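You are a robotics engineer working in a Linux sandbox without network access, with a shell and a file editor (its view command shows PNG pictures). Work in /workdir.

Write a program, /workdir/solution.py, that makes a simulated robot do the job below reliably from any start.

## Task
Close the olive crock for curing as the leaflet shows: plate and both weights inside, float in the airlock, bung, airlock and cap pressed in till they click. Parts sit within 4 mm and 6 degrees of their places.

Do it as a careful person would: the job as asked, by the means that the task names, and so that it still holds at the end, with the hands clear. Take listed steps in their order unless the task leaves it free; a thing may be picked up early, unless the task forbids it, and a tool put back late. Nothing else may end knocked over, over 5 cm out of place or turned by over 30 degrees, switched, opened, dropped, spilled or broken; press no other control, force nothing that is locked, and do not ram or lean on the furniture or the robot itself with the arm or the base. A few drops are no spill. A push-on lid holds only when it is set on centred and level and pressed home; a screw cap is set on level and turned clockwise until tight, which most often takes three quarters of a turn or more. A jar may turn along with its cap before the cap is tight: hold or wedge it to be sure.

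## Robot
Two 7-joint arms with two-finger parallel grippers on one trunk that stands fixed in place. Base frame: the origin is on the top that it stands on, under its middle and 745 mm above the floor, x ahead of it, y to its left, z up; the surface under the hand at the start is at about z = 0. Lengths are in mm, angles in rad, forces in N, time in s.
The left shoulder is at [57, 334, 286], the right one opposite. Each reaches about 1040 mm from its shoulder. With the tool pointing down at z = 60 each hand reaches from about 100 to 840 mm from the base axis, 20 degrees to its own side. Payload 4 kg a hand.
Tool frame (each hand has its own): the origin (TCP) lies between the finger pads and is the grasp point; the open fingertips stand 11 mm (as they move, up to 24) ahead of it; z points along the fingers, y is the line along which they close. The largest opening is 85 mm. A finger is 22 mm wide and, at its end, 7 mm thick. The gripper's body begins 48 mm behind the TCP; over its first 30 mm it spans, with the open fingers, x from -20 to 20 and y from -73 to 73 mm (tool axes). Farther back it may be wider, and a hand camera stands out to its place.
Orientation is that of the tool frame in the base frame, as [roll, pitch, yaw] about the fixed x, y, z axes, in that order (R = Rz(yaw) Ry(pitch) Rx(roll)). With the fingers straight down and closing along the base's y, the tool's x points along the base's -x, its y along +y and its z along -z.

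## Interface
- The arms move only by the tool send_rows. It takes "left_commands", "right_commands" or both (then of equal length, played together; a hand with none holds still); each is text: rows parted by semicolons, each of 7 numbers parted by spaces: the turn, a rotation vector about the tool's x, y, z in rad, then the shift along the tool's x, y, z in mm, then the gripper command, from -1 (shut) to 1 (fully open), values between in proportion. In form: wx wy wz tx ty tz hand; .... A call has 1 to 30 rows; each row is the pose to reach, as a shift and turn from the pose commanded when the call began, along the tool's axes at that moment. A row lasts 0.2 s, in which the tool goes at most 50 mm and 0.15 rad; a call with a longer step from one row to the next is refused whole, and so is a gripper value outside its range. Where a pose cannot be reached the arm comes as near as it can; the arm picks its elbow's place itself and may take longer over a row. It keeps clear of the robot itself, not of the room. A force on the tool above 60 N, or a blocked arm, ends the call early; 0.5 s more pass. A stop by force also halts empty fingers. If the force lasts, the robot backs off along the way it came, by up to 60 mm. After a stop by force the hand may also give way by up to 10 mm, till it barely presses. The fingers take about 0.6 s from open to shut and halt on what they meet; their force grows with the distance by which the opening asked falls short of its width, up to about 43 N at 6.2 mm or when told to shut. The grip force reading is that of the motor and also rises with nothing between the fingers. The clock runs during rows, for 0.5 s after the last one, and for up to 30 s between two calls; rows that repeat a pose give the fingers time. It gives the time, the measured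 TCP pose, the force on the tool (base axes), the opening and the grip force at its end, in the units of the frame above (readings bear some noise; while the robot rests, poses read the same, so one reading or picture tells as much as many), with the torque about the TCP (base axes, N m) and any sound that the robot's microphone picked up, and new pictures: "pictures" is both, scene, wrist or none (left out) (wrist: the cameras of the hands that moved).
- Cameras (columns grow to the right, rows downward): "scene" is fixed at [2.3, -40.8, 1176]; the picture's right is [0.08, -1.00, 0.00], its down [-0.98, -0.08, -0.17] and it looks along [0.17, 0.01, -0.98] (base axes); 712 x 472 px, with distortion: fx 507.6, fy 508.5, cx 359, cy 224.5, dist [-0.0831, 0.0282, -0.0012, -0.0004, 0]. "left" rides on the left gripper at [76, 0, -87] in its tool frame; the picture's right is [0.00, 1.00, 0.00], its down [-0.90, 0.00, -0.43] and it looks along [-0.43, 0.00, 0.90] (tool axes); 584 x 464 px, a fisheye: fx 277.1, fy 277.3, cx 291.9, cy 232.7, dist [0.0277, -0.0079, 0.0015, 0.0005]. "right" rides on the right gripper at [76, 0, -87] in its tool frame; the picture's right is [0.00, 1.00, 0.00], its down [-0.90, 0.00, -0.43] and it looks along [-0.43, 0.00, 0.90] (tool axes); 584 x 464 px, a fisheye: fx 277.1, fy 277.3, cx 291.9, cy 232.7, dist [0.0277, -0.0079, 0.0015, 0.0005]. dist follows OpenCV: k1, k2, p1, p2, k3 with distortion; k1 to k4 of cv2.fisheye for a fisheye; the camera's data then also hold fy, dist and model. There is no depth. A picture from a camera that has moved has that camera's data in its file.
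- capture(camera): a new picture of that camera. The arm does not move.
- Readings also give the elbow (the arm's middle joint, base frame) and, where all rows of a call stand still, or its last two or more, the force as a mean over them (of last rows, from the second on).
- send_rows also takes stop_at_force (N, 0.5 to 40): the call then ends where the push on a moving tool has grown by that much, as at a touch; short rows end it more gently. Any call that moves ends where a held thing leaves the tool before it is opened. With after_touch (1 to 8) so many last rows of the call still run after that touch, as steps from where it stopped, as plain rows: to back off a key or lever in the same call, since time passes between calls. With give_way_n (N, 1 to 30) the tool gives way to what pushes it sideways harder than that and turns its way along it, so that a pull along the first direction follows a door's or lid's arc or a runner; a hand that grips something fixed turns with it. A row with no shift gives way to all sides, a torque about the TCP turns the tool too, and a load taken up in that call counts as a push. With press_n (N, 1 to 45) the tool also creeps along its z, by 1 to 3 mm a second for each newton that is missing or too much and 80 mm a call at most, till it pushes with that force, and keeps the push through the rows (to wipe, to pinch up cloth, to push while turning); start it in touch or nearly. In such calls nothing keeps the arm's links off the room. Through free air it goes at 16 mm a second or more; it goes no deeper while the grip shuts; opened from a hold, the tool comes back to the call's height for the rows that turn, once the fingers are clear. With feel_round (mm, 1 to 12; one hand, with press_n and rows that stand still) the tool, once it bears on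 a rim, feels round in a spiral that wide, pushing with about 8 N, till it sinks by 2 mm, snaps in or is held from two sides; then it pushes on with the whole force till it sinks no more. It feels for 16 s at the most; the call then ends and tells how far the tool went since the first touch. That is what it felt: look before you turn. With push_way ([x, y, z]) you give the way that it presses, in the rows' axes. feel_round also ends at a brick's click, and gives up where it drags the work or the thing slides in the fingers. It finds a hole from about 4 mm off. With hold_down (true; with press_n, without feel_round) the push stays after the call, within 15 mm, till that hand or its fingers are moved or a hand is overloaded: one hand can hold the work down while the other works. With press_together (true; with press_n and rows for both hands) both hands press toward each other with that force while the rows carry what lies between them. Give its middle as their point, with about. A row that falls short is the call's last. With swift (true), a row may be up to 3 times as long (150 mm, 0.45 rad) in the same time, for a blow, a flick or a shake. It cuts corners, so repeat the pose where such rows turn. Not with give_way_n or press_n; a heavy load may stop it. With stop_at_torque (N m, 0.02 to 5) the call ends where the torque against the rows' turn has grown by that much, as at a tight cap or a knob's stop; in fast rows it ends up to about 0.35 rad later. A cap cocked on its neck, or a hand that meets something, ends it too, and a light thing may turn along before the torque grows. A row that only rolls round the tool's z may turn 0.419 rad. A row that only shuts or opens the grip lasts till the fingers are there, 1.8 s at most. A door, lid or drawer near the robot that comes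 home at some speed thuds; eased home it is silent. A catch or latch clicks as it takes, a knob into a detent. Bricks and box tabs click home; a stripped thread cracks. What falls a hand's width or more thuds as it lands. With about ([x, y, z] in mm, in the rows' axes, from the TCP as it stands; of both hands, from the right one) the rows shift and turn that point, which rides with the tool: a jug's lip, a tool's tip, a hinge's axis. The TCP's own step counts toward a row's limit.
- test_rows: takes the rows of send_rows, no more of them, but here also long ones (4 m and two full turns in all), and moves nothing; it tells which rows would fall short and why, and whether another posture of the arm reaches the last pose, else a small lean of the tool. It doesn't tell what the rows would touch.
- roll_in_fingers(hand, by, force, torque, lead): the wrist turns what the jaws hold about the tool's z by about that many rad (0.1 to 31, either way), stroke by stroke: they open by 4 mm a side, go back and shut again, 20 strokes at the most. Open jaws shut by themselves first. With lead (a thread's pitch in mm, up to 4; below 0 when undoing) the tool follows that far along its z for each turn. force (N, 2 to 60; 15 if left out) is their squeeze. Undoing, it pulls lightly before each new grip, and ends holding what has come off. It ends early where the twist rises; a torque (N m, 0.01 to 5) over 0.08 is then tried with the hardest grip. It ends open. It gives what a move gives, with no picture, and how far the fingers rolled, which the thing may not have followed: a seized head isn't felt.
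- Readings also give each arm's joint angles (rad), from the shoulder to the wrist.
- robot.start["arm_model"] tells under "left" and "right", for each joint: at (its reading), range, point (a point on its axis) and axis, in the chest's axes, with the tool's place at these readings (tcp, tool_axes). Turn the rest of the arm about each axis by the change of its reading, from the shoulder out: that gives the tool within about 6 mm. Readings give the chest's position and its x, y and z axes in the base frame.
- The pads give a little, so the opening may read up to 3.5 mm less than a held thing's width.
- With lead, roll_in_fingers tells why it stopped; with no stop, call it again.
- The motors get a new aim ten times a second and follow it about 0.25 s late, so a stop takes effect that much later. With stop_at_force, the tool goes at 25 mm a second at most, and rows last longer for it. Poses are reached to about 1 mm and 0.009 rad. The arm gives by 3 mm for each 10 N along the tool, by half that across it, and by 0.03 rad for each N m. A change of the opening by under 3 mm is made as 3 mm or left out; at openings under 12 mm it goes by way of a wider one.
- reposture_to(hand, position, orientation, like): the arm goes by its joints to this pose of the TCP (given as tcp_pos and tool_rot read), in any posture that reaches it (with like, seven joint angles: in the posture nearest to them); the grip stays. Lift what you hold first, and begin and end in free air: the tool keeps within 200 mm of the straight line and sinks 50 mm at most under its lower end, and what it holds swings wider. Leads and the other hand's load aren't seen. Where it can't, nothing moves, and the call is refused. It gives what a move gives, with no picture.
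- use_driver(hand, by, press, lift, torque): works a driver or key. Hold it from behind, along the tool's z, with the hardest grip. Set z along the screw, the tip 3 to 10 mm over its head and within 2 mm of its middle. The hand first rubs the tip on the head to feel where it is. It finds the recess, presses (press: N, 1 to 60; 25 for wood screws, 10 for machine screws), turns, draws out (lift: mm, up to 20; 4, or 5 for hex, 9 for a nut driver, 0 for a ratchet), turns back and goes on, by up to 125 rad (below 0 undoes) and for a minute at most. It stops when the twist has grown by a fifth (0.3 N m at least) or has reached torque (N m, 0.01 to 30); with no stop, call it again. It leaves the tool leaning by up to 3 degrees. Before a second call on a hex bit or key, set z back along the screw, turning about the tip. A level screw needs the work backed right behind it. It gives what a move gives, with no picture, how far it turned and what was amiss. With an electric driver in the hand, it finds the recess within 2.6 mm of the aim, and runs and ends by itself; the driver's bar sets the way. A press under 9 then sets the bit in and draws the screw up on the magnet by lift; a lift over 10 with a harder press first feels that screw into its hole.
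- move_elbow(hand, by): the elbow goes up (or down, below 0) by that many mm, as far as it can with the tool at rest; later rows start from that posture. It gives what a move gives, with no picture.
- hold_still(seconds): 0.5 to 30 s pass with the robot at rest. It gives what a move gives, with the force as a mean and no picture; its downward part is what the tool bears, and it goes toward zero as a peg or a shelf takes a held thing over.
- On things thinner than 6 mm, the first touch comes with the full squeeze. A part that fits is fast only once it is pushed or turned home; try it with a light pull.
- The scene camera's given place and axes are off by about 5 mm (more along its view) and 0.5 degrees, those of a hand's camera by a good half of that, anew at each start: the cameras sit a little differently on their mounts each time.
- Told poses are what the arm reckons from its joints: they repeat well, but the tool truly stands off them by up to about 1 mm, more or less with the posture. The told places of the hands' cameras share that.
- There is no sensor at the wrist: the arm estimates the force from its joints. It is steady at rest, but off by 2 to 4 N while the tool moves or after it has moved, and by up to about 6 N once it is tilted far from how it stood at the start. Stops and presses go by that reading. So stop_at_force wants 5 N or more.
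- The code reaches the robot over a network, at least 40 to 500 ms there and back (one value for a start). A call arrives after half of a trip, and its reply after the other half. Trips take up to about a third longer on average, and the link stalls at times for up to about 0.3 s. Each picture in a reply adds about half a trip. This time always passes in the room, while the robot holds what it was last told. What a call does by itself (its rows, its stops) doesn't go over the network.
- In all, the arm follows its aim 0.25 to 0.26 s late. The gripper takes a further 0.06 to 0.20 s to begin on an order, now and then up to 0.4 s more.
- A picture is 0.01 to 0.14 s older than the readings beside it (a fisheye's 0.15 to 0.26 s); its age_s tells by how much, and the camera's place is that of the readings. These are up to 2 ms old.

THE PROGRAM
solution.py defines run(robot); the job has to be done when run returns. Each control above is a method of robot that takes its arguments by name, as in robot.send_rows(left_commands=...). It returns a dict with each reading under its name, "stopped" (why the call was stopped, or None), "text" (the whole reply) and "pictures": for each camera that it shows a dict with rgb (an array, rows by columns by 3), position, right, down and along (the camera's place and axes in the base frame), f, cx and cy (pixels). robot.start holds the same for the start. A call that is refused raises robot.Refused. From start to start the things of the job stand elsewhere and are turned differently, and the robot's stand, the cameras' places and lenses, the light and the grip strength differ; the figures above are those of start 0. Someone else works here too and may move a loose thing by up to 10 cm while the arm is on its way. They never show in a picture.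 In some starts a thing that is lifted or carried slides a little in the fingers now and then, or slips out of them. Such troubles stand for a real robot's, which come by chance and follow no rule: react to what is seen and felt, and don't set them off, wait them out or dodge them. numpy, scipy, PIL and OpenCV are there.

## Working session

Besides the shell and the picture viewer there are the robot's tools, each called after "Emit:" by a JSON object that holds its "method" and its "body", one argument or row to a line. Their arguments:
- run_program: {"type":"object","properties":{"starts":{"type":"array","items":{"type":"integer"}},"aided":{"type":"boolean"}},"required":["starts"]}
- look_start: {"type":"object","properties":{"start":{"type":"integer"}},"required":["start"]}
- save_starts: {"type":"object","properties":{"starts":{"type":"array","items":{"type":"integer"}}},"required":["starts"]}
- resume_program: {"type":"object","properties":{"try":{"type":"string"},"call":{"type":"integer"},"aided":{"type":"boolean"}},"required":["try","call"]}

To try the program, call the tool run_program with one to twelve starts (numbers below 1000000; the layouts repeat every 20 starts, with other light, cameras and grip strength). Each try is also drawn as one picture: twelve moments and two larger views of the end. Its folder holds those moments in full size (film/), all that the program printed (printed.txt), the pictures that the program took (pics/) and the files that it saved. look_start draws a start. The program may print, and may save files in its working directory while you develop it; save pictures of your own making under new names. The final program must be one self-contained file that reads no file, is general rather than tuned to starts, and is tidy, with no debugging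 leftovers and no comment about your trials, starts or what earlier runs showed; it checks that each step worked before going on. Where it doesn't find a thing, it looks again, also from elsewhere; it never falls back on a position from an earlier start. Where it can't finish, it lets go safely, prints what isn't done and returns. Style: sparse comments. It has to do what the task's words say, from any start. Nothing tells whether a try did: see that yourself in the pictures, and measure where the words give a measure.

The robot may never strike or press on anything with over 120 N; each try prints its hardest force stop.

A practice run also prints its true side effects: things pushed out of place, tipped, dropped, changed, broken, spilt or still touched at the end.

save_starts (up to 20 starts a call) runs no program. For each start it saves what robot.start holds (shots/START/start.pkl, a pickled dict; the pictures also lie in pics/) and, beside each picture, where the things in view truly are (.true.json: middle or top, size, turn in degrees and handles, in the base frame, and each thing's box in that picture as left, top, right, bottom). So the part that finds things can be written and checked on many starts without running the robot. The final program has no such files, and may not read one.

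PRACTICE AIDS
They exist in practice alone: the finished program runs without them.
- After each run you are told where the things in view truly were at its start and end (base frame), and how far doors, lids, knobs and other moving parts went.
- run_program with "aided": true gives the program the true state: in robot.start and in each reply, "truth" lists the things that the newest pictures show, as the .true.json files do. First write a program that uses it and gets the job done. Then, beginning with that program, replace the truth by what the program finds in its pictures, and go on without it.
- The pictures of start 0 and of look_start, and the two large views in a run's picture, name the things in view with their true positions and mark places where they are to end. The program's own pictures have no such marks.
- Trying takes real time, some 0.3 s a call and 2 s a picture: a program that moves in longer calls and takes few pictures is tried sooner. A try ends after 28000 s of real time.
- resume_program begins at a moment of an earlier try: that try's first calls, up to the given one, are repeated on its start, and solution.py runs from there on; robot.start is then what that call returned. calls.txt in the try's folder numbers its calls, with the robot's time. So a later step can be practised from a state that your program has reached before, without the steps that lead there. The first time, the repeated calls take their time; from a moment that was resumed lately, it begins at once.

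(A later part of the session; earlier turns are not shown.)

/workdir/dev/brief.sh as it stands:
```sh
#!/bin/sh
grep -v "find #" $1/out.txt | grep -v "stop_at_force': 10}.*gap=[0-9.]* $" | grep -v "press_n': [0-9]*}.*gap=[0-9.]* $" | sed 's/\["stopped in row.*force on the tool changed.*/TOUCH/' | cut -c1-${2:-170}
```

Emit:
{"method": "run_program", "body": {
  "starts": [64,65,66,67,68],
  "aided": true
}}

```text
start 64: the program ran to its end; ended at 389 s after 213 calls; force stops 0; side effects: none; picture: runs/024_start64/film.png
truly, at the start (base frame, mm): olive crock middle [387.0, -52.0, 58.0], turned -86.0 degrees; pressing plate middle [323.0, 414.0, 24.0], turned -60.0 degrees; half-moon weight middle [282.0, 270.0, 22.0], turned -90.0 degrees; half-moon weight middle [390.0, 271.0, 22.0], turned 90.0 degrees; crock lid middle [345.0, -303.0, 22.0], turned -90.0 degrees; airlock float middle [343.0, -453.0, 25.0], turned -90.0 degrees; rubber bung middle [146.0, -301.0, 14.0], turned -164.0 degrees; airlock body middle [440.0, -458.0, 38.0], turned -90.0 degrees; airlock cap middle [455.0, -370.0, 13.0], turned -90.0 degrees; olive crock leaflet middle [612.0, -10.0, 133.0], turned -90.0 degrees; airlock tray middle [355.0, -358.0, 11.0], turned -90.0 degrees
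truly, at the end (base frame, mm): olive crock middle [387.0, -52.0, 58.0], turned -86.0 degrees; pressing plate middle [387.0, -52.0, 81.0], turned -140.0 degrees; half-moon weight middle [409.0, -78.0, 96.0], turned -136.0 degrees; half-moon weight middle [367.0, -27.0, 83.0], turned 40.0 degrees; crock lid middle [345.0, -303.0, 22.0], turned -90.0 degrees; airlock float middle [343.0, -453.0, 25.0], turned -90.0 degrees; rubber bung middle [146.0, -301.0, 14.0], turned -164.0 degrees; airlock body middle [440.0, -458.0, 38.0], turned -90.0 degrees; airlock cap middle [455.0, -370.0, 13.0], turned -90.0 degrees; balcony door left sash middle [289.0, 591.0, 362.0], slid to 0.0 (shut 0.0, open 600.0); weights tray middle [344.0, 342.0, 6.0], turned -90.0 degrees; airlock tray middle [355.0, -358.0, 11.0], turned -90.0 degrees
truly, parts that move: balcony door left sash slides from 0 (shut) to 600 (open) mm: 0 at the start, 0 to 0 on the way, 0 at the end
HARNESS
HARNESS
the left arm was stopped: stopped in row 4 (left hand): the held thing left the tool; the commanded pose is now the measured one
HARNESS
the weight is not where it was
the left arm fell short
the left arm fell short
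Not fitted: weight, lid, bung, airlock, float, cap

start 65: the program ran to its end; ended at 336 s after 177 calls; force stops 3, the hardest at 74 N; side effects: none; picture: runs/024_start65/film.png
truly, at the start (base frame, mm): olive crock middle [394.0, 73.0, 58.0], turned -91.0 degrees; pressing plate middle [327.0, 521.0, 24.0], turned -59.0 degrees; half-moon weight middle [266.0, 357.0, 22.0], turned 135.0 degrees; half-moon weight middle [395.0, 377.0, 22.0], turned 91.0 degrees; crock lid middle [345.0, -153.0, 22.0], turned -90.0 degrees; airlock float middle [343.0, -303.0, 25.0], turned -90.0 degrees; rubber bung middle [97.0, -149.0, 14.0], turned 110.0 degrees; airlock body middle [440.0, -308.0, 38.0], turned -90.0 degrees; airlock cap middle [455.0, -220.0, 13.0], turned -90.0 degrees; airlock tray middle [355.0, -208.0, 11.0], turned -90.0 degrees; olive crock leaflet middle [605.0, 127.0, 133.0], turned -90.0 degrees
truly, at the end (base frame, mm): olive crock middle [394.0, 73.0, 58.0], turned -91.0 degrees; pressing plate middle [394.0, 72.0, 81.0], turned -127.0 degrees; half-moon weight middle [266.0, 357.0, 22.0], turned 135.0 degrees; half-moon weight middle [356.0, 58.0, 128.0], turned 46.0 degrees; crock lid middle [345.0, -153.0, 22.0], turned -90.0 degrees; airlock float middle [343.0, -303.0, 25.0], turned -90.0 degrees; rubber bung middle [97.0, -149.0, 14.0], turned 110.0 degrees; airlock body middle [440.0, -308.0, 38.0], turned -90.0 degrees; airlock cap middle [455.0, -220.0, 13.0], turned -90.0 degrees; weights tray middle [348.0, 449.0, 6.0], turned -90.0 degrees; balcony door left sash middle [289.0, 741.0, 362.0], slid to 0.0 (shut 0.0, open 600.0); airlock tray middle [355.0, -208.0, 11.0], turned -90.0 degrees
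truly, parts that move: balcony door left sash slides from 0 (shut) to 600 (open) mm: 0 at the start, 0 to 0 on the way, 0 at the end
are from after the stop); the commanded pose is now the measured one
the left arm was stopped: stopped in row 2 (left hand): the force on the tool passed its limit at 69 N (the readings are from after the stop); the commanded pose is now the measured one
the left arm was stopped: stopped in row 2 (left hand): the force on the tool passed its limit at 60 N (the readings are from after the stop); the commanded pose is now the measured one
Not fitted: weight, weight, lid, bung, airlock, float, cap

start 66: the program ran to its end; ended at 261 s after 153 calls; force stops 1, the hardest at 70 N; side effects: none; picture: runs/024_start66/film.png
truly, at the start (base frame, mm): olive crock middle [406.0, -73.0, 58.0], turned -100.0 degrees; pressing plate middle [316.0, 400.0, 24.0], turned -57.0 degrees; half-moon weight middle [283.0, 254.0, 22.0], turned -87.0 degrees; half-moon weight middle [391.0, 260.0, 22.0], turned 93.0 degrees; crock lid middle [345.0, -303.0, 22.0], turned -90.0 degrees; airlock float middle [343.0, -453.0, 25.0], turned -90.0 degrees; rubber bung middle [123.0, -193.0, 14.0], turned -119.0 degrees; airlock body middle [440.0, -458.0, 38.0], turned -90.0 degrees; airlock cap middle [455.0, -370.0, 13.0], turned -90.0 degrees; olive crock leaflet middle [605.0, -23.0, 133.0], turned -90.0 degrees; airlock tray middle [355.0, -358.0, 11.0], turned -90.0 degrees
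truly, at the end (base frame, mm): olive crock middle [406.0, -73.0, 58.0], turned -100.0 degrees; pressing plate middle [402.0, -72.0, 81.0], turned -136.0 degrees; half-moon weight middle [281.0, 249.0, 22.0], turned -88.0 degrees; half-moon weight middle [251.0, -326.0, 34.0], turned -51.0 degrees; crock lid middle [345.0, -303.0, 22.0], turned -90.0 degrees; airlock float middle [343.0, -453.0, 25.0], turned -90.0 degrees; rubber bung middle [123.0, -193.0, 14.0], turned -119.0 degrees; airlock body middle [440.0, -458.0, 38.0], turned -90.0 degrees; airlock cap middle [455.0, -370.0, 13.0], turned -90.0 degrees; balcony door left sash middle [289.0, 591.0, 362.0], slid to 0.0 (shut 0.0, open 600.0); weights tray middle [340.0, 329.0, 6.0], turned -87.0 degrees; airlock tray middle [355.0, -358.0, 11.0], turned -90.0 degrees
truly, parts that move: balcony door left sash slides from 0 (shut) to 600 (open) mm: 0 at the start, 0 to 0 on the way, 0 at the end
HARNESS
HARNESS
the weight is out of reach
the left arm was stopped: stopped in row 2 (left hand): the force on the tool passed its limit at 70 N (the readings are from after the stop); the commanded pose is now the measured one
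the crock has moved
the weight did not go in
Not fitted: weight, weight, lid, bung, airlock, float, cap

start 67: the program ran to its end; ended at 383 s after 191 calls; force stops 0; side effects: none; picture: runs/024_start67/film.png
truly, at the start (base frame, mm): olive crock middle [406.0, -73.0, 58.0], turned 1.0 degrees; pressing plate middle [322.0, 353.0, 24.0], turned -64.0 degrees; half-moon weight middle [270.0, 213.0, 22.0], turned -94.0 degrees; half-moon weight middle [378.0, 205.0, 22.0], turned 86.0 degrees; crock lid middle [345.0, -353.0, 22.0], turned -90.0 degrees; airlock float middle [343.0, -503.0, 25.0], turned -90.0 degrees; rubber bung middle [233.0, -416.0, 19.0], turned 88.0 degrees; airlock body middle [440.0, -508.0, 38.0], turned -90.0 degrees; airlock cap middle [455.0, -420.0, 13.0], turned -90.0 degrees; olive crock leaflet middle [610.0, -41.0, 133.0], turned -90.0 degrees; airlock tray middle [355.0, -408.0, 11.0], turned -90.0 degrees
truly, at the end (base frame, mm): olive crock middle [406.0, -73.0, 58.0], turned 1.0 degrees; pressing plate middle [407.0, -76.0, 81.0], turned -140.0 degrees; half-moon weight middle [441.0, -69.0, 127.0], turned -139.0 degrees; half-moon weight middle [384.0, -47.0, 83.0], turned 41.0 degrees; crock lid middle [345.0, -353.0, 22.0], turned -90.0 degrees; airlock float middle [343.0, -503.0, 25.0], turned -90.0 degrees; rubber bung middle [233.0, -416.0, 19.0], turned 88.0 degrees; airlock body middle [440.0, -508.0, 38.0], turned -90.0 degrees; airlock cap middle [455.0, -420.0, 13.0], turned -90.0 degrees; balcony door left sash middle [289.0, 541.0, 362.0], slid to -0.0 (shut 0.0, open 600.0); weights tray middle [337.0, 280.0, 6.0], turned -94.0 degrees; airlock tray middle [355.0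, -408.0, 11.0], turned -90.0 degrees
truly, parts that move: balcony door left sash slides from 0 (shut) to 600 (open) mm: 0 at the start, 0 to 0 on the way, -0 at the end
HARNESS
HARNESS
HARNESS
the weight is out of reach
the weight is not where it was
the left arm was stopped: stopped in row 18 (left hand): the arm was blocked (upper arm on something outside); the commanded pose is now the measured one
the weight is not where it was
Not fitted: weight, lid, bung, airlock, float, cap

start 68: the program ran to its end; ended at 627 s after 357 calls; force stops 0; side effects: none; picture: runs/024_start68/film.png
truly, at the start (base frame, mm): olive crock middle [396.0, 108.0, 58.0], turned -15.0 degrees; pressing plate middle [301.0, 551.0, 24.0], turned -56.0 degrees; half-moon weight middle [250.0, 362.0, 22.0], turned 155.0 degrees; half-moon weight middle [377.0, 412.0, 22.0], turned 94.0 degrees; crock lid middle [345.0, -153.0, 22.0], turned -90.0 degrees; airlock float middle [343.0, -303.0, 25.0], turned -90.0 degrees; rubber bung middle [133.0, -194.0, 14.0], turned -136.0 degrees; airlock body middle [440.0, -308.0, 38.0], turned -90.0 degrees; airlock cap middle [455.0, -220.0, 13.0], turned -90.0 degrees; olive crock leaflet middle [612.0, 133.0, 133.0], turned -90.0 degrees; airlock tray middle [355.0, -208.0, 11.0], turned -90.0 degrees
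truly, at the end (base frame, mm): olive crock middle [396.0, 108.0, 58.0], turned -15.0 degrees; pressing plate middle [398.0, 106.0, 81.0], turned -125.0 degrees; half-moon weight middle [369.0, 126.0, 83.0], turned 55.0 degrees; half-moon weight middle [426.0, 86.0, 83.0], turned -126.0 degrees; crock lid middle [370.0, 118.0, 132.0], turned -69.0 degrees; airlock float middle [343.0, -303.0, 25.0], turned -90.0 degrees; rubber bung middle [133.0, -194.0, 14.0], turned -136.0 degrees; airlock body middle [440.0, -308.0, 38.0], turned -90.0 degrees; airlock cap middle [455.0, -220.0, 13.0], turned -90.0 degrees; balcony door left sash middle [289.0, 741.0, 362.0], slid to 0.0 (shut 0.0, open 600.0); weights tray middle [326.0, 481.0, 6.0], turned -86.0 degrees; airlock tray middle [355.0, -208.0, 11.0], turned -90.0 degrees
truly, parts that move: balcony door left sash slides from 0 (shut) to 600 (open) mm: 0 at the start, 0 to 0 on the way, 0 at the end
HARNESS
HARNESS
the crock has moved
HARNESS
HARNESS
the lid is not to be seen
the lid is not to be seen
the lid is not to be seen
the lid is not to be seen
Not fitted: lid, bung, airlock, float, cap
```

```bash
cd /workdir; for s in 64 65 66 67 68; do echo == $s; dev/brief.sh runs/024_start$s 150 | grep -v "track #\|TOUCH$\|mount" ; done
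```

```text
== 64
  60.0 PLAN plate at [323.0, 414.0, 5.0] tilt 0 lean 0 relay False twist 1.79 room 57
   held [-0.1, 0.0, 34.6] gap 5.9 from [322.8, 414.4, 4.5] err=[-0.2, 0.4, -0.5] yaw=-0.6
  92.7 HARNESS drops plate at [35.0, 30.0, 69.0]
HARNESS
   inserted True off [-0.6, 0.7, -1.0] foot-seat -1.0
 113.2 DONE plate off [0.2, 0.1, 0.0]
 113.2 PLAN weight at [394.0, 269.0, 7.0] tilt 0 lean 0 relay False twist 1.77 room 16
   held [-0.2, 0.0, 41.2] gap 11.9 from [392.7, 270.8, 5.5] err=[0.1, -0.2, 0.5] yaw=0.1
 138.5 HARNESS drops weight at [12.0, 28.0, 62.0]
HARNESS
  identify 3 tilt 8 yaw 36 [0.96, 0.83, 0.95] [393.0, -24.0, 108.0] err=[1.1, 1.5, 0.1] yaw=-0.6 TILT=10
 157.0 PLAN weight at [393.0, -24.0, 108.0] tilt 8 lean 4 relay False twist 1.50 room 164
   held [-2.3, 0.0, 42.2] gap 11.9 from [393.2, -24.5, 108.8] err=[0.8, 1.2, 1.2] yaw=-1.0 TILT=10
   inserted True off [0.7, -1.0, 1.3] foot-seat 1.3
 228.2 DONE weight off [1.6, -2.1, 0.0]
 228.2 PLAN weight at [282.0, 268.0, 6.0] tilt 0 lean -8 relay False twist 2.03 room 69
   held [3.7, -0.0, 42.8] gap 11.9 from [279.3, 270.4, 5.8] err=[-0.1, 0.5, 0.8] yaw=0.5
   246.8 left  p=[279.5, 267.9, 168.0] F=[-0.2, 0.3, -2.9] gap=0.0 ['stopped in row 4 (left hand): the held thing left the tool; the commanded pose is
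the left arm was stopped: stopped in row 4 (left hand): the held thing left the tool; the commanded pose is now the measured one
 252.2 PLAN weight at [279.0, 272.0, 8.0] tilt 0 lean -8 relay False twist 1.98 room 71
   held [4.2, -0.0, 42.1] gap 11.9 from [279.0, 272.2, 5.5] err=[-0.4, 0.1, 0.5] yaw=-0.2
 281.8 HARNESS drops weight at [2.0, 0.0, 4.0]
HARNESS
  identify 3 tilt 4 yaw -137 [0.57, 0.61, 0.56] [409.0, -81.0, 101.0] err=[0.4, -4.6, 21.8] yaw=-0.6 TILT=39
 300.3 PLAN weight at [409.0, -81.0, 101.0] tilt 4 lean 0 relay False twist 1.66 room 145
the weight is not where it was
 362.3 PLAN weight at [54.0, 404.0, 5.0] tilt 0 lean -44 relay False twist 3.42 room -14
   372.5 left  p=[155.2, 370.0, 264.3] F=[-0.3, 1.0, 1.1] gap=25.9 ["left hand out of reach, approached as far as the arm can: row 4 (row 4: the arm w
   373.3 left  p=[155.4, 370.1, 264.3] F=[-0.5, 0.9, 1.1] gap=25.9 ["left hand out of reach, approached as far as the arm can: row 1 (row 1: the arm w
   374.1 left  p=[155.4, 370.1, 264.3] F=[-0.5, 0.9, 1.1] gap=25.9 ["left hand out of reach, approached as far as the arm can: row 1 (row 1: the arm w
   374.9 left  p=[155.4, 370.1, 264.3] F=[-0.4, 1.0, 1.1] gap=25.9 ["left hand out of reach, approached as far as the arm can: row 1 (row 1: the arm w
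   375.6 left  p=[155.4, 370.1, 264.3] F=[-0.5, 1.1, 1.1] gap=25.9 ["left hand out of reach, approached as far as the arm can: row 1 (row 1: the arm w
the left arm fell short
 376.8 PLAN weight at [54.0, 404.0, 5.0] tilt 0 lean -44 relay False twist 3.42 room -14
   378.1 left  p=[155.4, 370.1, 264.2] F=[-0.4, 1.0, 1.1] gap=25.9 ["left hand out of reach, approached as far as the arm can: row 2 (row 2: the arm w
   378.9 left  p=[155.4, 370.1, 264.2] F=[-0.4, 1.0, 1.1] gap=25.9 ["left hand out of reach, approached as far as the arm can: row 1 (row 1: the arm w
   379.7 left  p=[155.4, 370.1, 264.2] F=[-0.4, 1.1, 1.1] gap=25.9 ["left hand out of reach, approached as far as the arm can: row 1 (row 1: the arm w
   380.5 left  p=[155.4, 370.1, 264.2] F=[-0.5, 1.0, 1.2] gap=25.9 ["left hand out of reach, approached as far as the arm can: row 1 (row 1: the arm w
   381.3 left  p=[155.4, 370.1, 264.2] F=[-0.5, 1.1, 1.2] gap=25.9 ["left hand out of reach, approached as far as the arm can: row 1 (row 1: the arm w
the left arm fell short
Not fitted: weight, lid, bung, airlock, float, cap
== 65
  61.3 PLAN plate at [327.0, 521.0, 5.0] tilt 0 lean 0 relay False twist 4.63 room 57
   held [0.5, -0.0, 33.7] gap 5.9 from [327.5, 520.7, 4.2] err=[0.5, -0.3, -0.8] yaw=-0.9
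  93.6 HARNESS drops plate at [-7.0, -9.0, 18.0]
HARNESS
  identify 3 tilt 2 yaw 52 [0.96, 0.96, 0.92] [393.0, 74.0, 62.0] err=[-0.3, -0.6, -0.5] yaw=0.3
 117.3 PLAN plate at [393.0, 74.0, 62.0] tilt 2 lean 0 relay False twist 1.60 room 115
   held [-0.3, 0.0, 33.5] gap 5.9 from [393.0, 74.7, 61.1] err=[-0.5, 0.1, -0.9] yaw=0.1
   inserted True off [-0.2, -0.2, 1.3] foot-seat 1.3
 182.3 DONE plate off [0.4, 0.2, 0.0]
 182.3 PLAN weight at [397.0, 377.0, 7.0] tilt 0 lean 0 relay False twist 4.59 room 33
   held [0.3, -0.0, 41.7] gap 12.1 from [398.0, 377.6, 5.2] err=[0.4, 0.6, 0.2] yaw=-0.6
 213.8 HARNESS drops weight at [-40.0, -18.0, 92.0]
HARNESS
  identify 3 tilt 11 yaw 49 [0.98, 0.96, 0.98] [354.0, 59.0, 111.0] err=[0.3, -0.5, 0.1] yaw=-0.8 TILT=10
the weight is out of reach
 269.0 PLAN weight at [268.0, 358.0, 8.0] tilt 0 lean -8 relay False twist 2.38 room 71
   held [3.3, -0.0, 42.7] gap 12.1 from [268.3, 358.1, 5.8] err=[0.4, -0.8, 0.8] yaw=0.3
   300.2 left  p=[369.4, 90.5, 182.5] F=[-0.5, -2.2, 3.9] gap=12.1 ['stops so far: 1, the hardest at 74 N', 'stopped in row 2 (left hand): the force o
the left arm was stopped: stopped in row 2 (left hand): the force on the tool passed its limit at 74 N (the readings are from after the stop); the com
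   301.1 left  p=[369.6, 91.0, 214.3] F=[-0.7, -0.1, -1.4] gap=12.1 ['stops so far: 1, the hardest at 74 N']
   302.3 left  p=[401.5, 135.3, 187.6] F=[-2.4, -0.8, -1.8] gap=12.1 ['stops so far: 1, the hardest at 74 N']
   303.3 left  p=[400.3, 134.9, 188.5] F=[-1.8, -0.6, -2.5] gap=12.1 ['stops so far: 1, the hardest at 74 N']
   304.7 left  p=[367.4, 91.6, 188.8] F=[-0.3, -0.1, 0.1] gap=12.1 ['stops so far: 1, the hardest at 74 N']
   305.9 left  p=[371.6, 91.6, 183.8] F=[0.7, 10.9, 35.0] gap=12.1 ['stops so far: 1, the hardest at 74 N']
   306.9 left  p=[372.6, 92.9, 181.3] F=[0.0, 0.0, 1.5] gap=12.1 ['stops so far: 2, the hardest at 74 N', 'stopped in row 2 (left hand): the force on 
the left arm was stopped: stopped in row 2 (left hand): the force on the tool passed its limit at 69 N (the readings are from after the stop); the com
   307.8 left  p=[372.3, 92.6, 214.8] F=[-1.4, -1.7, -3.6] gap=12.1 ['stops so far: 2, the hardest at 74 N']
   309.0 left  p=[400.9, 134.4, 187.2] F=[-0.3, 0.7, -2.1] gap=12.1 ['stops so far: 2, the hardest at 74 N']
   310.0 left  p=[401.9, 135.2, 188.9] F=[-0.4, 0.7, -2.5] gap=12.1 ['stops so far: 2, the hardest at 74 N']
   311.4 left  p=[366.5, 91.6, 187.7] F=[-1.1, 0.5, -1.9] gap=12.1 ['stops so far: 2, the hardest at 74 N']
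   312.6 left  p=[369.8, 90.7, 181.9] F=[-2.1, 5.7, 29.9] gap=12.1 ['stops so far: 2, the hardest at 74 N']
   313.6 left  p=[371.4, 91.6, 181.3] F=[-0.9, 2.1, 2.6] gap=12.1 ['stops so far: 3, the hardest at 74 N', 'stopped in row 2 (left hand): the force on
the left arm was stopped: stopped in row 2 (left hand): the force on the tool passed its limit at 60 N (the readings are from after the stop); the com
Not fitted: weight, weight, lid, bung, airlock, float, cap
   314.6 left  p=[371.0, 91.1, 215.4] F=[-1.1, -1.2, -1.3] gap=12.1 ['stops so far: 3, the hardest at 74 N']
   318.3 left  p=[268.8, 355.7, 214.8] F=[-1.4, -2.5, -2.7] gap=12.1 ['stops so far: 3, the hardest at 74 N']
   319.2 left  p=[271.2, 356.2, 215.1] F=[-1.4, -2.7, -3.4] gap=12.1 ['stops so far: 3, the hardest at 74 N']
   321.6 left  p=[269.4, 355.6, 69.9] F=[1.1, -0.5, 1.9] gap=12.1 ['stops so far: 3, the hardest at 74 N']
   322.6 left  p=[269.7, 355.9, 69.9] F=[0.9, -3.3, 4.7] gap=12.1 ['stops so far: 3, the hardest at 74 N']
   323.6 left  p=[269.8, 356.1, 69.8] F=[0.9, -6.0, 9.8] gap=12.1 ['stops so far: 3, the hardest at 74 N']
   325.5 left {'stop_at_force': 6} p=[270.3, 356.8, 48.6] F=[-2.0, -2.2, 1.5] gap=12.1 ['stops so far: 3, the hardest at 74 N', "stopped in row 7 (lef
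   326.7 left  p=[269.7, 356.9, 48.6] F=[-0.8, -2.6, 0.8] gap=26.4 ['stops so far: 3, the hardest at 74 N']
   328.1 left  p=[268.9, 356.9, 88.8] F=[0.4, -0.9, 0.5] gap=26.4 ['stops so far: 3, the hardest at 74 N']
   329.6 left  p=[269.6, 356.7, 215.1] F=[-0.4, -0.6, -2.0] gap=26.4 ['stops so far: 3, the hardest at 74 N']
   333.1 left  p=[269.3, 352.8, 370.0] F=[1.7, -0.7, -0.5] gap=26.4 ['stops so far: 3, the hardest at 74 N']
   334.1 right  p=[270.2, -310.1, 370.5] F=[1.8, -0.3, -0.8] gap=85.2 ['stops so far: 3, the hardest at 74 N']
   335.9 right  p=[270.1, -309.9, 369.5] F=[0.3, -1.3, -1.6] gap=85.2 ['stops so far: 3, the hardest at 74 N']
== 66
  59.9 PLAN plate at [318.0, 401.0, 5.0] tilt 0 lean 0 relay False twist 1.88 room 57
   held [0.2, -0.0, 34.0] gap 5.9 from [316.8, 400.1, 4.6] err=[0.8, 0.1, -0.4] yaw=-1.7
  90.2 HARNESS drops plate at [43.0, 37.0, 85.0]
HARNESS
   inserted True off [-0.1, -0.9, 0.2] foot-seat 0.2
 112.8 DONE plate off [1.2, -0.3, 0.0]
 112.8 PLAN weight at [394.0, 263.0, 3.0] tilt 0 lean 0 relay False twist 1.83 room 16
   held [0.4, -0.0, 41.0] gap 11.8 from [394.3, 259.7, 6.0] err=[0.7, -0.4, 1.0] yaw=0.4
 139.6 HARNESS drops weight at [16.0, 40.0, 89.0]
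HARNESS
  identify 3 tilt 12 yaw 43 [0.86, 0.97, 0.96] [423.0, -33.0, 113.0] err=[0.5, -0.9, 1.6] yaw=1.2 TILT=10
the weight is out of reach
 189.2 PLAN weight at [283.0, 256.0, 2.0] tilt 0 lean -4 relay False twist 2.04 room 64
   held [2.0, -0.0, 42.2] gap 11.8 from [281.3, 252.8, 6.0] err=[0.9, -1.0, 1.0] yaw=0.4
   220.8 left  p=[423.1, -97.2, 149.2] F=[-4.6, -2.6, -13.0] gap=11.8 ['heard: thud', 'stops so far: 1, the hardest at 70 N', 'stopped in row 2 (left 
the left arm was stopped: stopped in row 2 (left hand): the force on the tool passed its limit at 70 N (the readings are from after the stop); the com
   221.9 left  p=[432.6, -94.8, 247.4] F=[0.0, -0.8, -3.3] gap=11.8 ['stops so far: 1, the hardest at 70 N']
   223.3 left  p=[473.1, -59.6, 187.3] F=[-1.2, 0.0, -1.7] gap=11.8 ['stops so far: 1, the hardest at 70 N']
   224.3 left  p=[473.1, -59.6, 186.9] F=[-1.1, -0.6, -3.2] gap=11.8 ['stops so far: 1, the hardest at 70 N']
   225.5 left  p=[473.0, -59.1, 245.0] F=[-1.3, -1.4, -3.3] gap=11.8 ['stops so far: 1, the hardest at 70 N']
   226.7 left  p=[450.7, -40.1, 245.5] F=[-0.3, 0.4, -3.6] gap=11.8 ['stops so far: 1, the hardest at 70 N']
   227.7 left  p=[452.8, -39.7, 244.3] F=[-1.8, -0.8, -3.6] gap=11.8 ['stops so far: 1, the hardest at 70 N']
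the crock has moved
   229.1 left  p=[467.6, -54.8, 187.4] F=[-0.8, -0.9, -2.2] gap=11.8 ['stops so far: 1, the hardest at 70 N']
   230.0 left  p=[467.6, -54.6, 187.7] F=[-1.1, -0.7, -2.0] gap=11.8 ['stops so far: 1, the hardest at 70 N']
   231.4 left  p=[426.1, -96.3, 186.7] F=[-0.6, -1.0, -3.6] gap=11.8 ['stops so far: 1, the hardest at 70 N']
   232.7 left  p=[426.2, -97.1, 166.5] F=[-1.1, -1.6, -2.5] gap=11.8 ['stops so far: 1, the hardest at 70 N']
   233.8 left  p=[425.6, -96.2, 160.3] F=[-1.1, -1.2, -2.9] gap=11.8 ['stops so far: 1, the hardest at 70 N']
   235.8 left {'stop_at_force': 7} p=[425.7, -96.4, 141.4] F=[-0.9, -0.8, -1.4] gap=11.8 ['stops so far: 1, the hardest at 70 N', "stopped in row 7 (l
   inserted False off [-0.4, 0.3, 33.2] foot-seat 33.2
the weight did not go in
Not fitted: weight, weight, lid, bung, airlock, float, cap
   237.2 left  p=[425.6, -95.6, 215.6] F=[0.1, -2.4, -1.9] gap=11.8 ['stops so far: 1, the hardest at 70 N']
   241.1 left  p=[284.6, 251.8, 213.3] F=[-0.4, -1.4, -3.4] gap=11.8 ['stops so far: 1, the hardest at 70 N']
   242.1 left  p=[283.0, 252.7, 216.1] F=[-1.4, -1.2, -3.6] gap=11.8 ['stops so far: 1, the hardest at 70 N']
   244.4 left  p=[283.5, 249.5, 73.3] F=[0.4, -5.9, 15.9] gap=12.6 ['stops so far: 1, the hardest at 70 N']
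   245.4 left  p=[281.7, 253.0, 66.8] F=[0.2, -4.9, 9.1] gap=11.8 ['stops so far: 1, the hardest at 70 N']
   246.4 left  p=[281.6, 253.0, 66.8] F=[0.9, -2.7, 6.5] gap=11.8 ['stops so far: 1, the hardest at 70 N']
   247.4 left  p=[281.6, 253.2, 67.0] F=[-0.1, -0.4, 4.9] gap=11.8 ['stops so far: 1, the hardest at 70 N']
   248.5 left {'stop_at_force': 6} p=[282.2, 252.5, 65.3] F=[-1.0, -1.3, -3.0] gap=11.8 ['stops so far: 1, the hardest at 70 N', "stopped in row 3 (le
   250.4 left  p=[280.7, 253.2, 65.6] F=[-0.8, -0.4, -0.5] gap=26.3 ['stops so far: 1, the hardest at 70 N']
   251.8 left  p=[280.7, 253.6, 105.7] F=[-0.8, -0.8, -0.9] gap=26.3 ['stops so far: 1, the hardest at 70 N']
   253.2 left  p=[280.2, 252.1, 214.8] F=[-0.9, -0.9, -1.8] gap=26.3 ['stops so far: 1, the hardest at 70 N']
   258.3 left  p=[269.6, 309.9, 370.2] F=[-0.3, 0.0, -0.4] gap=26.3 ['stops so far: 1, the hardest at 70 N']
   259.2 right  p=[270.1, -345.0, 369.3] F=[0.2, -0.1, -0.9] gap=85.1 ['stops so far: 1, the hardest at 70 N']
   261.2 right  p=[269.8, -351.4, 370.1] F=[0.7, 1.7, 0.7] gap=85.1 ['stops so far: 1, the hardest at 70 N']
== 67
  59.3 PLAN plate at [322.0, 353.0, 5.0] tilt 0 lean 0 relay False twist 1.93 room 54
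   held [-0.1, 0.0, 33.9] gap 6.0 from [322.0, 353.5, 4.9] err=[-0.0, 0.5, -0.1] yaw=-0.9
  92.5 HARNESS drops plate at [40.0, 35.0, 79.0]
HARNESS
   inserted True off [-0.1, -0.1, -0.5] foot-seat -0.5
 115.9 DONE plate off [-0.4, -0.2, 0.0]
 115.9 PLAN weight at [379.0, 209.0, 3.0] tilt 0 lean 0 relay False twist 1.85 room 16
   held [0.2, 0.0, 41.0] gap 12.0 from [380.6, 204.5, 5.5] err=[-0.0, -0.3, 0.5] yaw=-0.2
 139.7 HARNESS drops weight at [23.0, 57.0, 128.0]
HARNESS
  identify 3 tilt 2 yaw 41 [0.98, 0.86, 0.98] [388.0, -50.0, 66.0] err=[-0.9, -0.1, -0.0] yaw=-0.4
 157.5 PLAN weight at [388.0, -50.0, 66.0] tilt 2 lean 0 relay False twist 1.59 room 127
   held [-0.3, 0.0, 43.2] gap 12.0 from [388.9, -49.1, 63.8] err=[-0.1, 0.4, -2.2] yaw=0.6
   inserted True off [0.7, -0.4, 3.5] foot-seat 3.5
 233.3 DONE weight off [0.8, -0.8, 0.0]
 233.3 PLAN weight at [267.0, 218.0, 3.0] tilt 0 lean -4 relay False twist 2.07 room 65
   held [2.0, 0.0, 42.4] gap 12.0 from [267.3, 212.9, 5.6] err=[-0.1, -0.3, 0.6] yaw=-0.3
 259.6 HARNESS drops weight at [37.0, 8.0, 82.0]
HARNESS
  identify 3 tilt 8 yaw -139 [0.96, 0.98, 0.89] [442.0, -67.0, 111.0] err=[0.2, 0.0, 0.8] yaw=0.0 TILT=9
the weight is out of reach
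 316.5 PLAN weight at [515.0, 500.0, 4.0] tilt 0 lean -48 relay False twist 0.96 room -1
the weight is not where it was
 337.3 PLAN weight at [471.0, 437.0, 5.0] tilt 0 lean 0 relay False twist 6.03 room 9
   346.5 left  p=[476.3, 461.8, 171.2] F=[0.7, -0.2, -0.2] gap=26.4 ['the left upper arm leant on something, up to 21 N', 'stops so far: 2', 'stopped 
the left arm was stopped: stopped in row 18 (left hand): the arm was blocked (upper arm on something outside); the commanded pose is now the measured 
   347.7 left  p=[475.8, 462.7, 170.7] F=[1.8, -0.2, 0.0] gap=41.1 ['the left upper arm leant on something, up to 12 N', 'stops so far: 2']
   348.7 left  p=[475.4, 462.8, 215.3] F=[2.3, -1.7, -1.5] gap=41.1 ['stops so far: 2']
 348.7 PLAN weight at [471.0, 437.0, 5.0] tilt 0 lean 0 relay False twist 6.03 room 9
   364.2 left  p=[470.5, 437.4, 147.2] F=[1.0, 1.3, 2.6] gap=26.4 ['stops so far: 2']
the weight is not where it was
Not fitted: weight, lid, bung, airlock, float, cap
   369.7 left  p=[470.8, 437.4, 147.5] F=[0.3, 1.5, 2.7] gap=41.1 ['stops so far: 2']
   370.9 left  p=[471.1, 436.9, 214.7] F=[-0.4, 0.1, -0.4] gap=41.1 ['stops so far: 2']
   380.0 left  p=[269.9, 309.4, 370.0] F=[-0.4, 0.6, 0.0] gap=41.1 ['stops so far: 2']
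   381.0 right  p=[270.1, -349.6, 370.1] F=[0.1, 0.1, -0.1] gap=85.2 ['stops so far: 2']
   382.8 right  p=[270.3, -352.9, 370.2] F=[0.6, 0.6, 0.3] gap=85.2 ['stops so far: 2']
== 68
  61.4 PLAN plate at [301.0, 551.0, 5.0] tilt 0 lean 0 relay False twist 4.56 room 55
   held [0.1, 0.0, 33.6] gap 6.0 from [301.4, 551.2, 4.4] err=[0.4, 0.2, -0.6] yaw=0.1
  91.3 HARNESS drops plate at [-2.0, -4.0, 6.0]
HARNESS
  identify 3 tilt 2 yaw 55 [0.95, 0.95, 0.95] [396.0, 109.0, 61.0] err=[-0.3, -0.6, -0.8] yaw=-0.4
 115.2 PLAN plate at [396.0, 109.0, 61.0] tilt 2 lean 0 relay False twist 4.70 room 115
   held [-0.2, 0.0, 34.0] gap 6.0 from [395.8, 108.5, 61.3] err=[-0.5, -1.0, -0.7] yaw=0.0
   inserted True off [-0.2, 0.1, 0.7] foot-seat 0.7
 171.9 DONE plate off [-0.4, 1.2, 0.0]
 171.9 PLAN weight at [253.0, 360.0, 8.0] tilt 0 lean -12 relay False twist 2.71 room 44
   held [5.3, 0.0, 42.7] gap 12.0 from [251.4, 364.8, 5.4] err=[0.3, 0.4, 0.4] yaw=0.7
 206.3 HARNESS drops weight at [2.0, 48.0, 111.0]
HARNESS
  identify 3 tilt 1 yaw 53 [0.9, 0.79, 0.98] [371.0, 122.0, 66.0] err=[0.2, 0.5, 0.3] yaw=0.3
 224.4 PLAN weight at [371.0, 122.0, 66.0] tilt 1 lean 0 relay False twist 4.67 room 127
   held [0.3, -0.0, 41.8] gap 12.0 from [370.4, 121.5, 65.2] err=[-0.5, -0.1, -0.8] yaw=-0.4
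the crock has moved
   inserted True off [-0.4, 0.3, 0.1] foot-seat 0.1
 293.8 DONE weight off [-0.3, 0.3, 0.0]
 293.8 PLAN weight at [380.0, 407.0, 7.0] tilt 0 lean 0 relay False twist 4.55 room 69
   held [0.6, 0.0, 42.0] gap 12.0 from [379.8, 412.4, 5.4] err=[0.2, 0.2, 0.4] yaw=-0.1
 328.4 HARNESS drops weight at [5.0, 2.0, 11.0]
HARNESS
  identify 3 tilt 2 yaw -123 [0.84, 0.83, 0.86] [424.0, 87.0, 65.0] err=[-0.5, 0.0, -0.9] yaw=0.2
 346.7 PLAN weight at [424.0, 87.0, 65.0] tilt 2 lean 0 relay False twist 1.62 room 104
   held [0.1, 0.0, 43.4] gap 12.0 from [424.3, 87.6, 63.0] err=[-0.2, 0.8, -2.9] yaw=-1.0
   inserted True off [-0.3, 0.8, 2.5] foot-seat 2.5
 422.4 DONE weight off [0.2, 0.7, 0.0]
 454.2 PLAN lid at [345.0, -154.0, 5.0] tilt 0 lean 0 relay False twist 1.80 room 64
   held [0.3, -0.0, 38.2] gap 42.4 from [345.0, -153.8, 4.8] err=[0.0, -0.8, -0.2]
 484.3 HARNESS drops lid at [-30.0, 12.0, 48.0]
HARNESS
  identify 3 [([370.0, 118.0, 132.0], 14)]
the lid is not to be seen
the lid is not to be seen
the lid is not to be seen
the lid is not to be seen
Not fitted: lid, bung, airlock, float, cap
```

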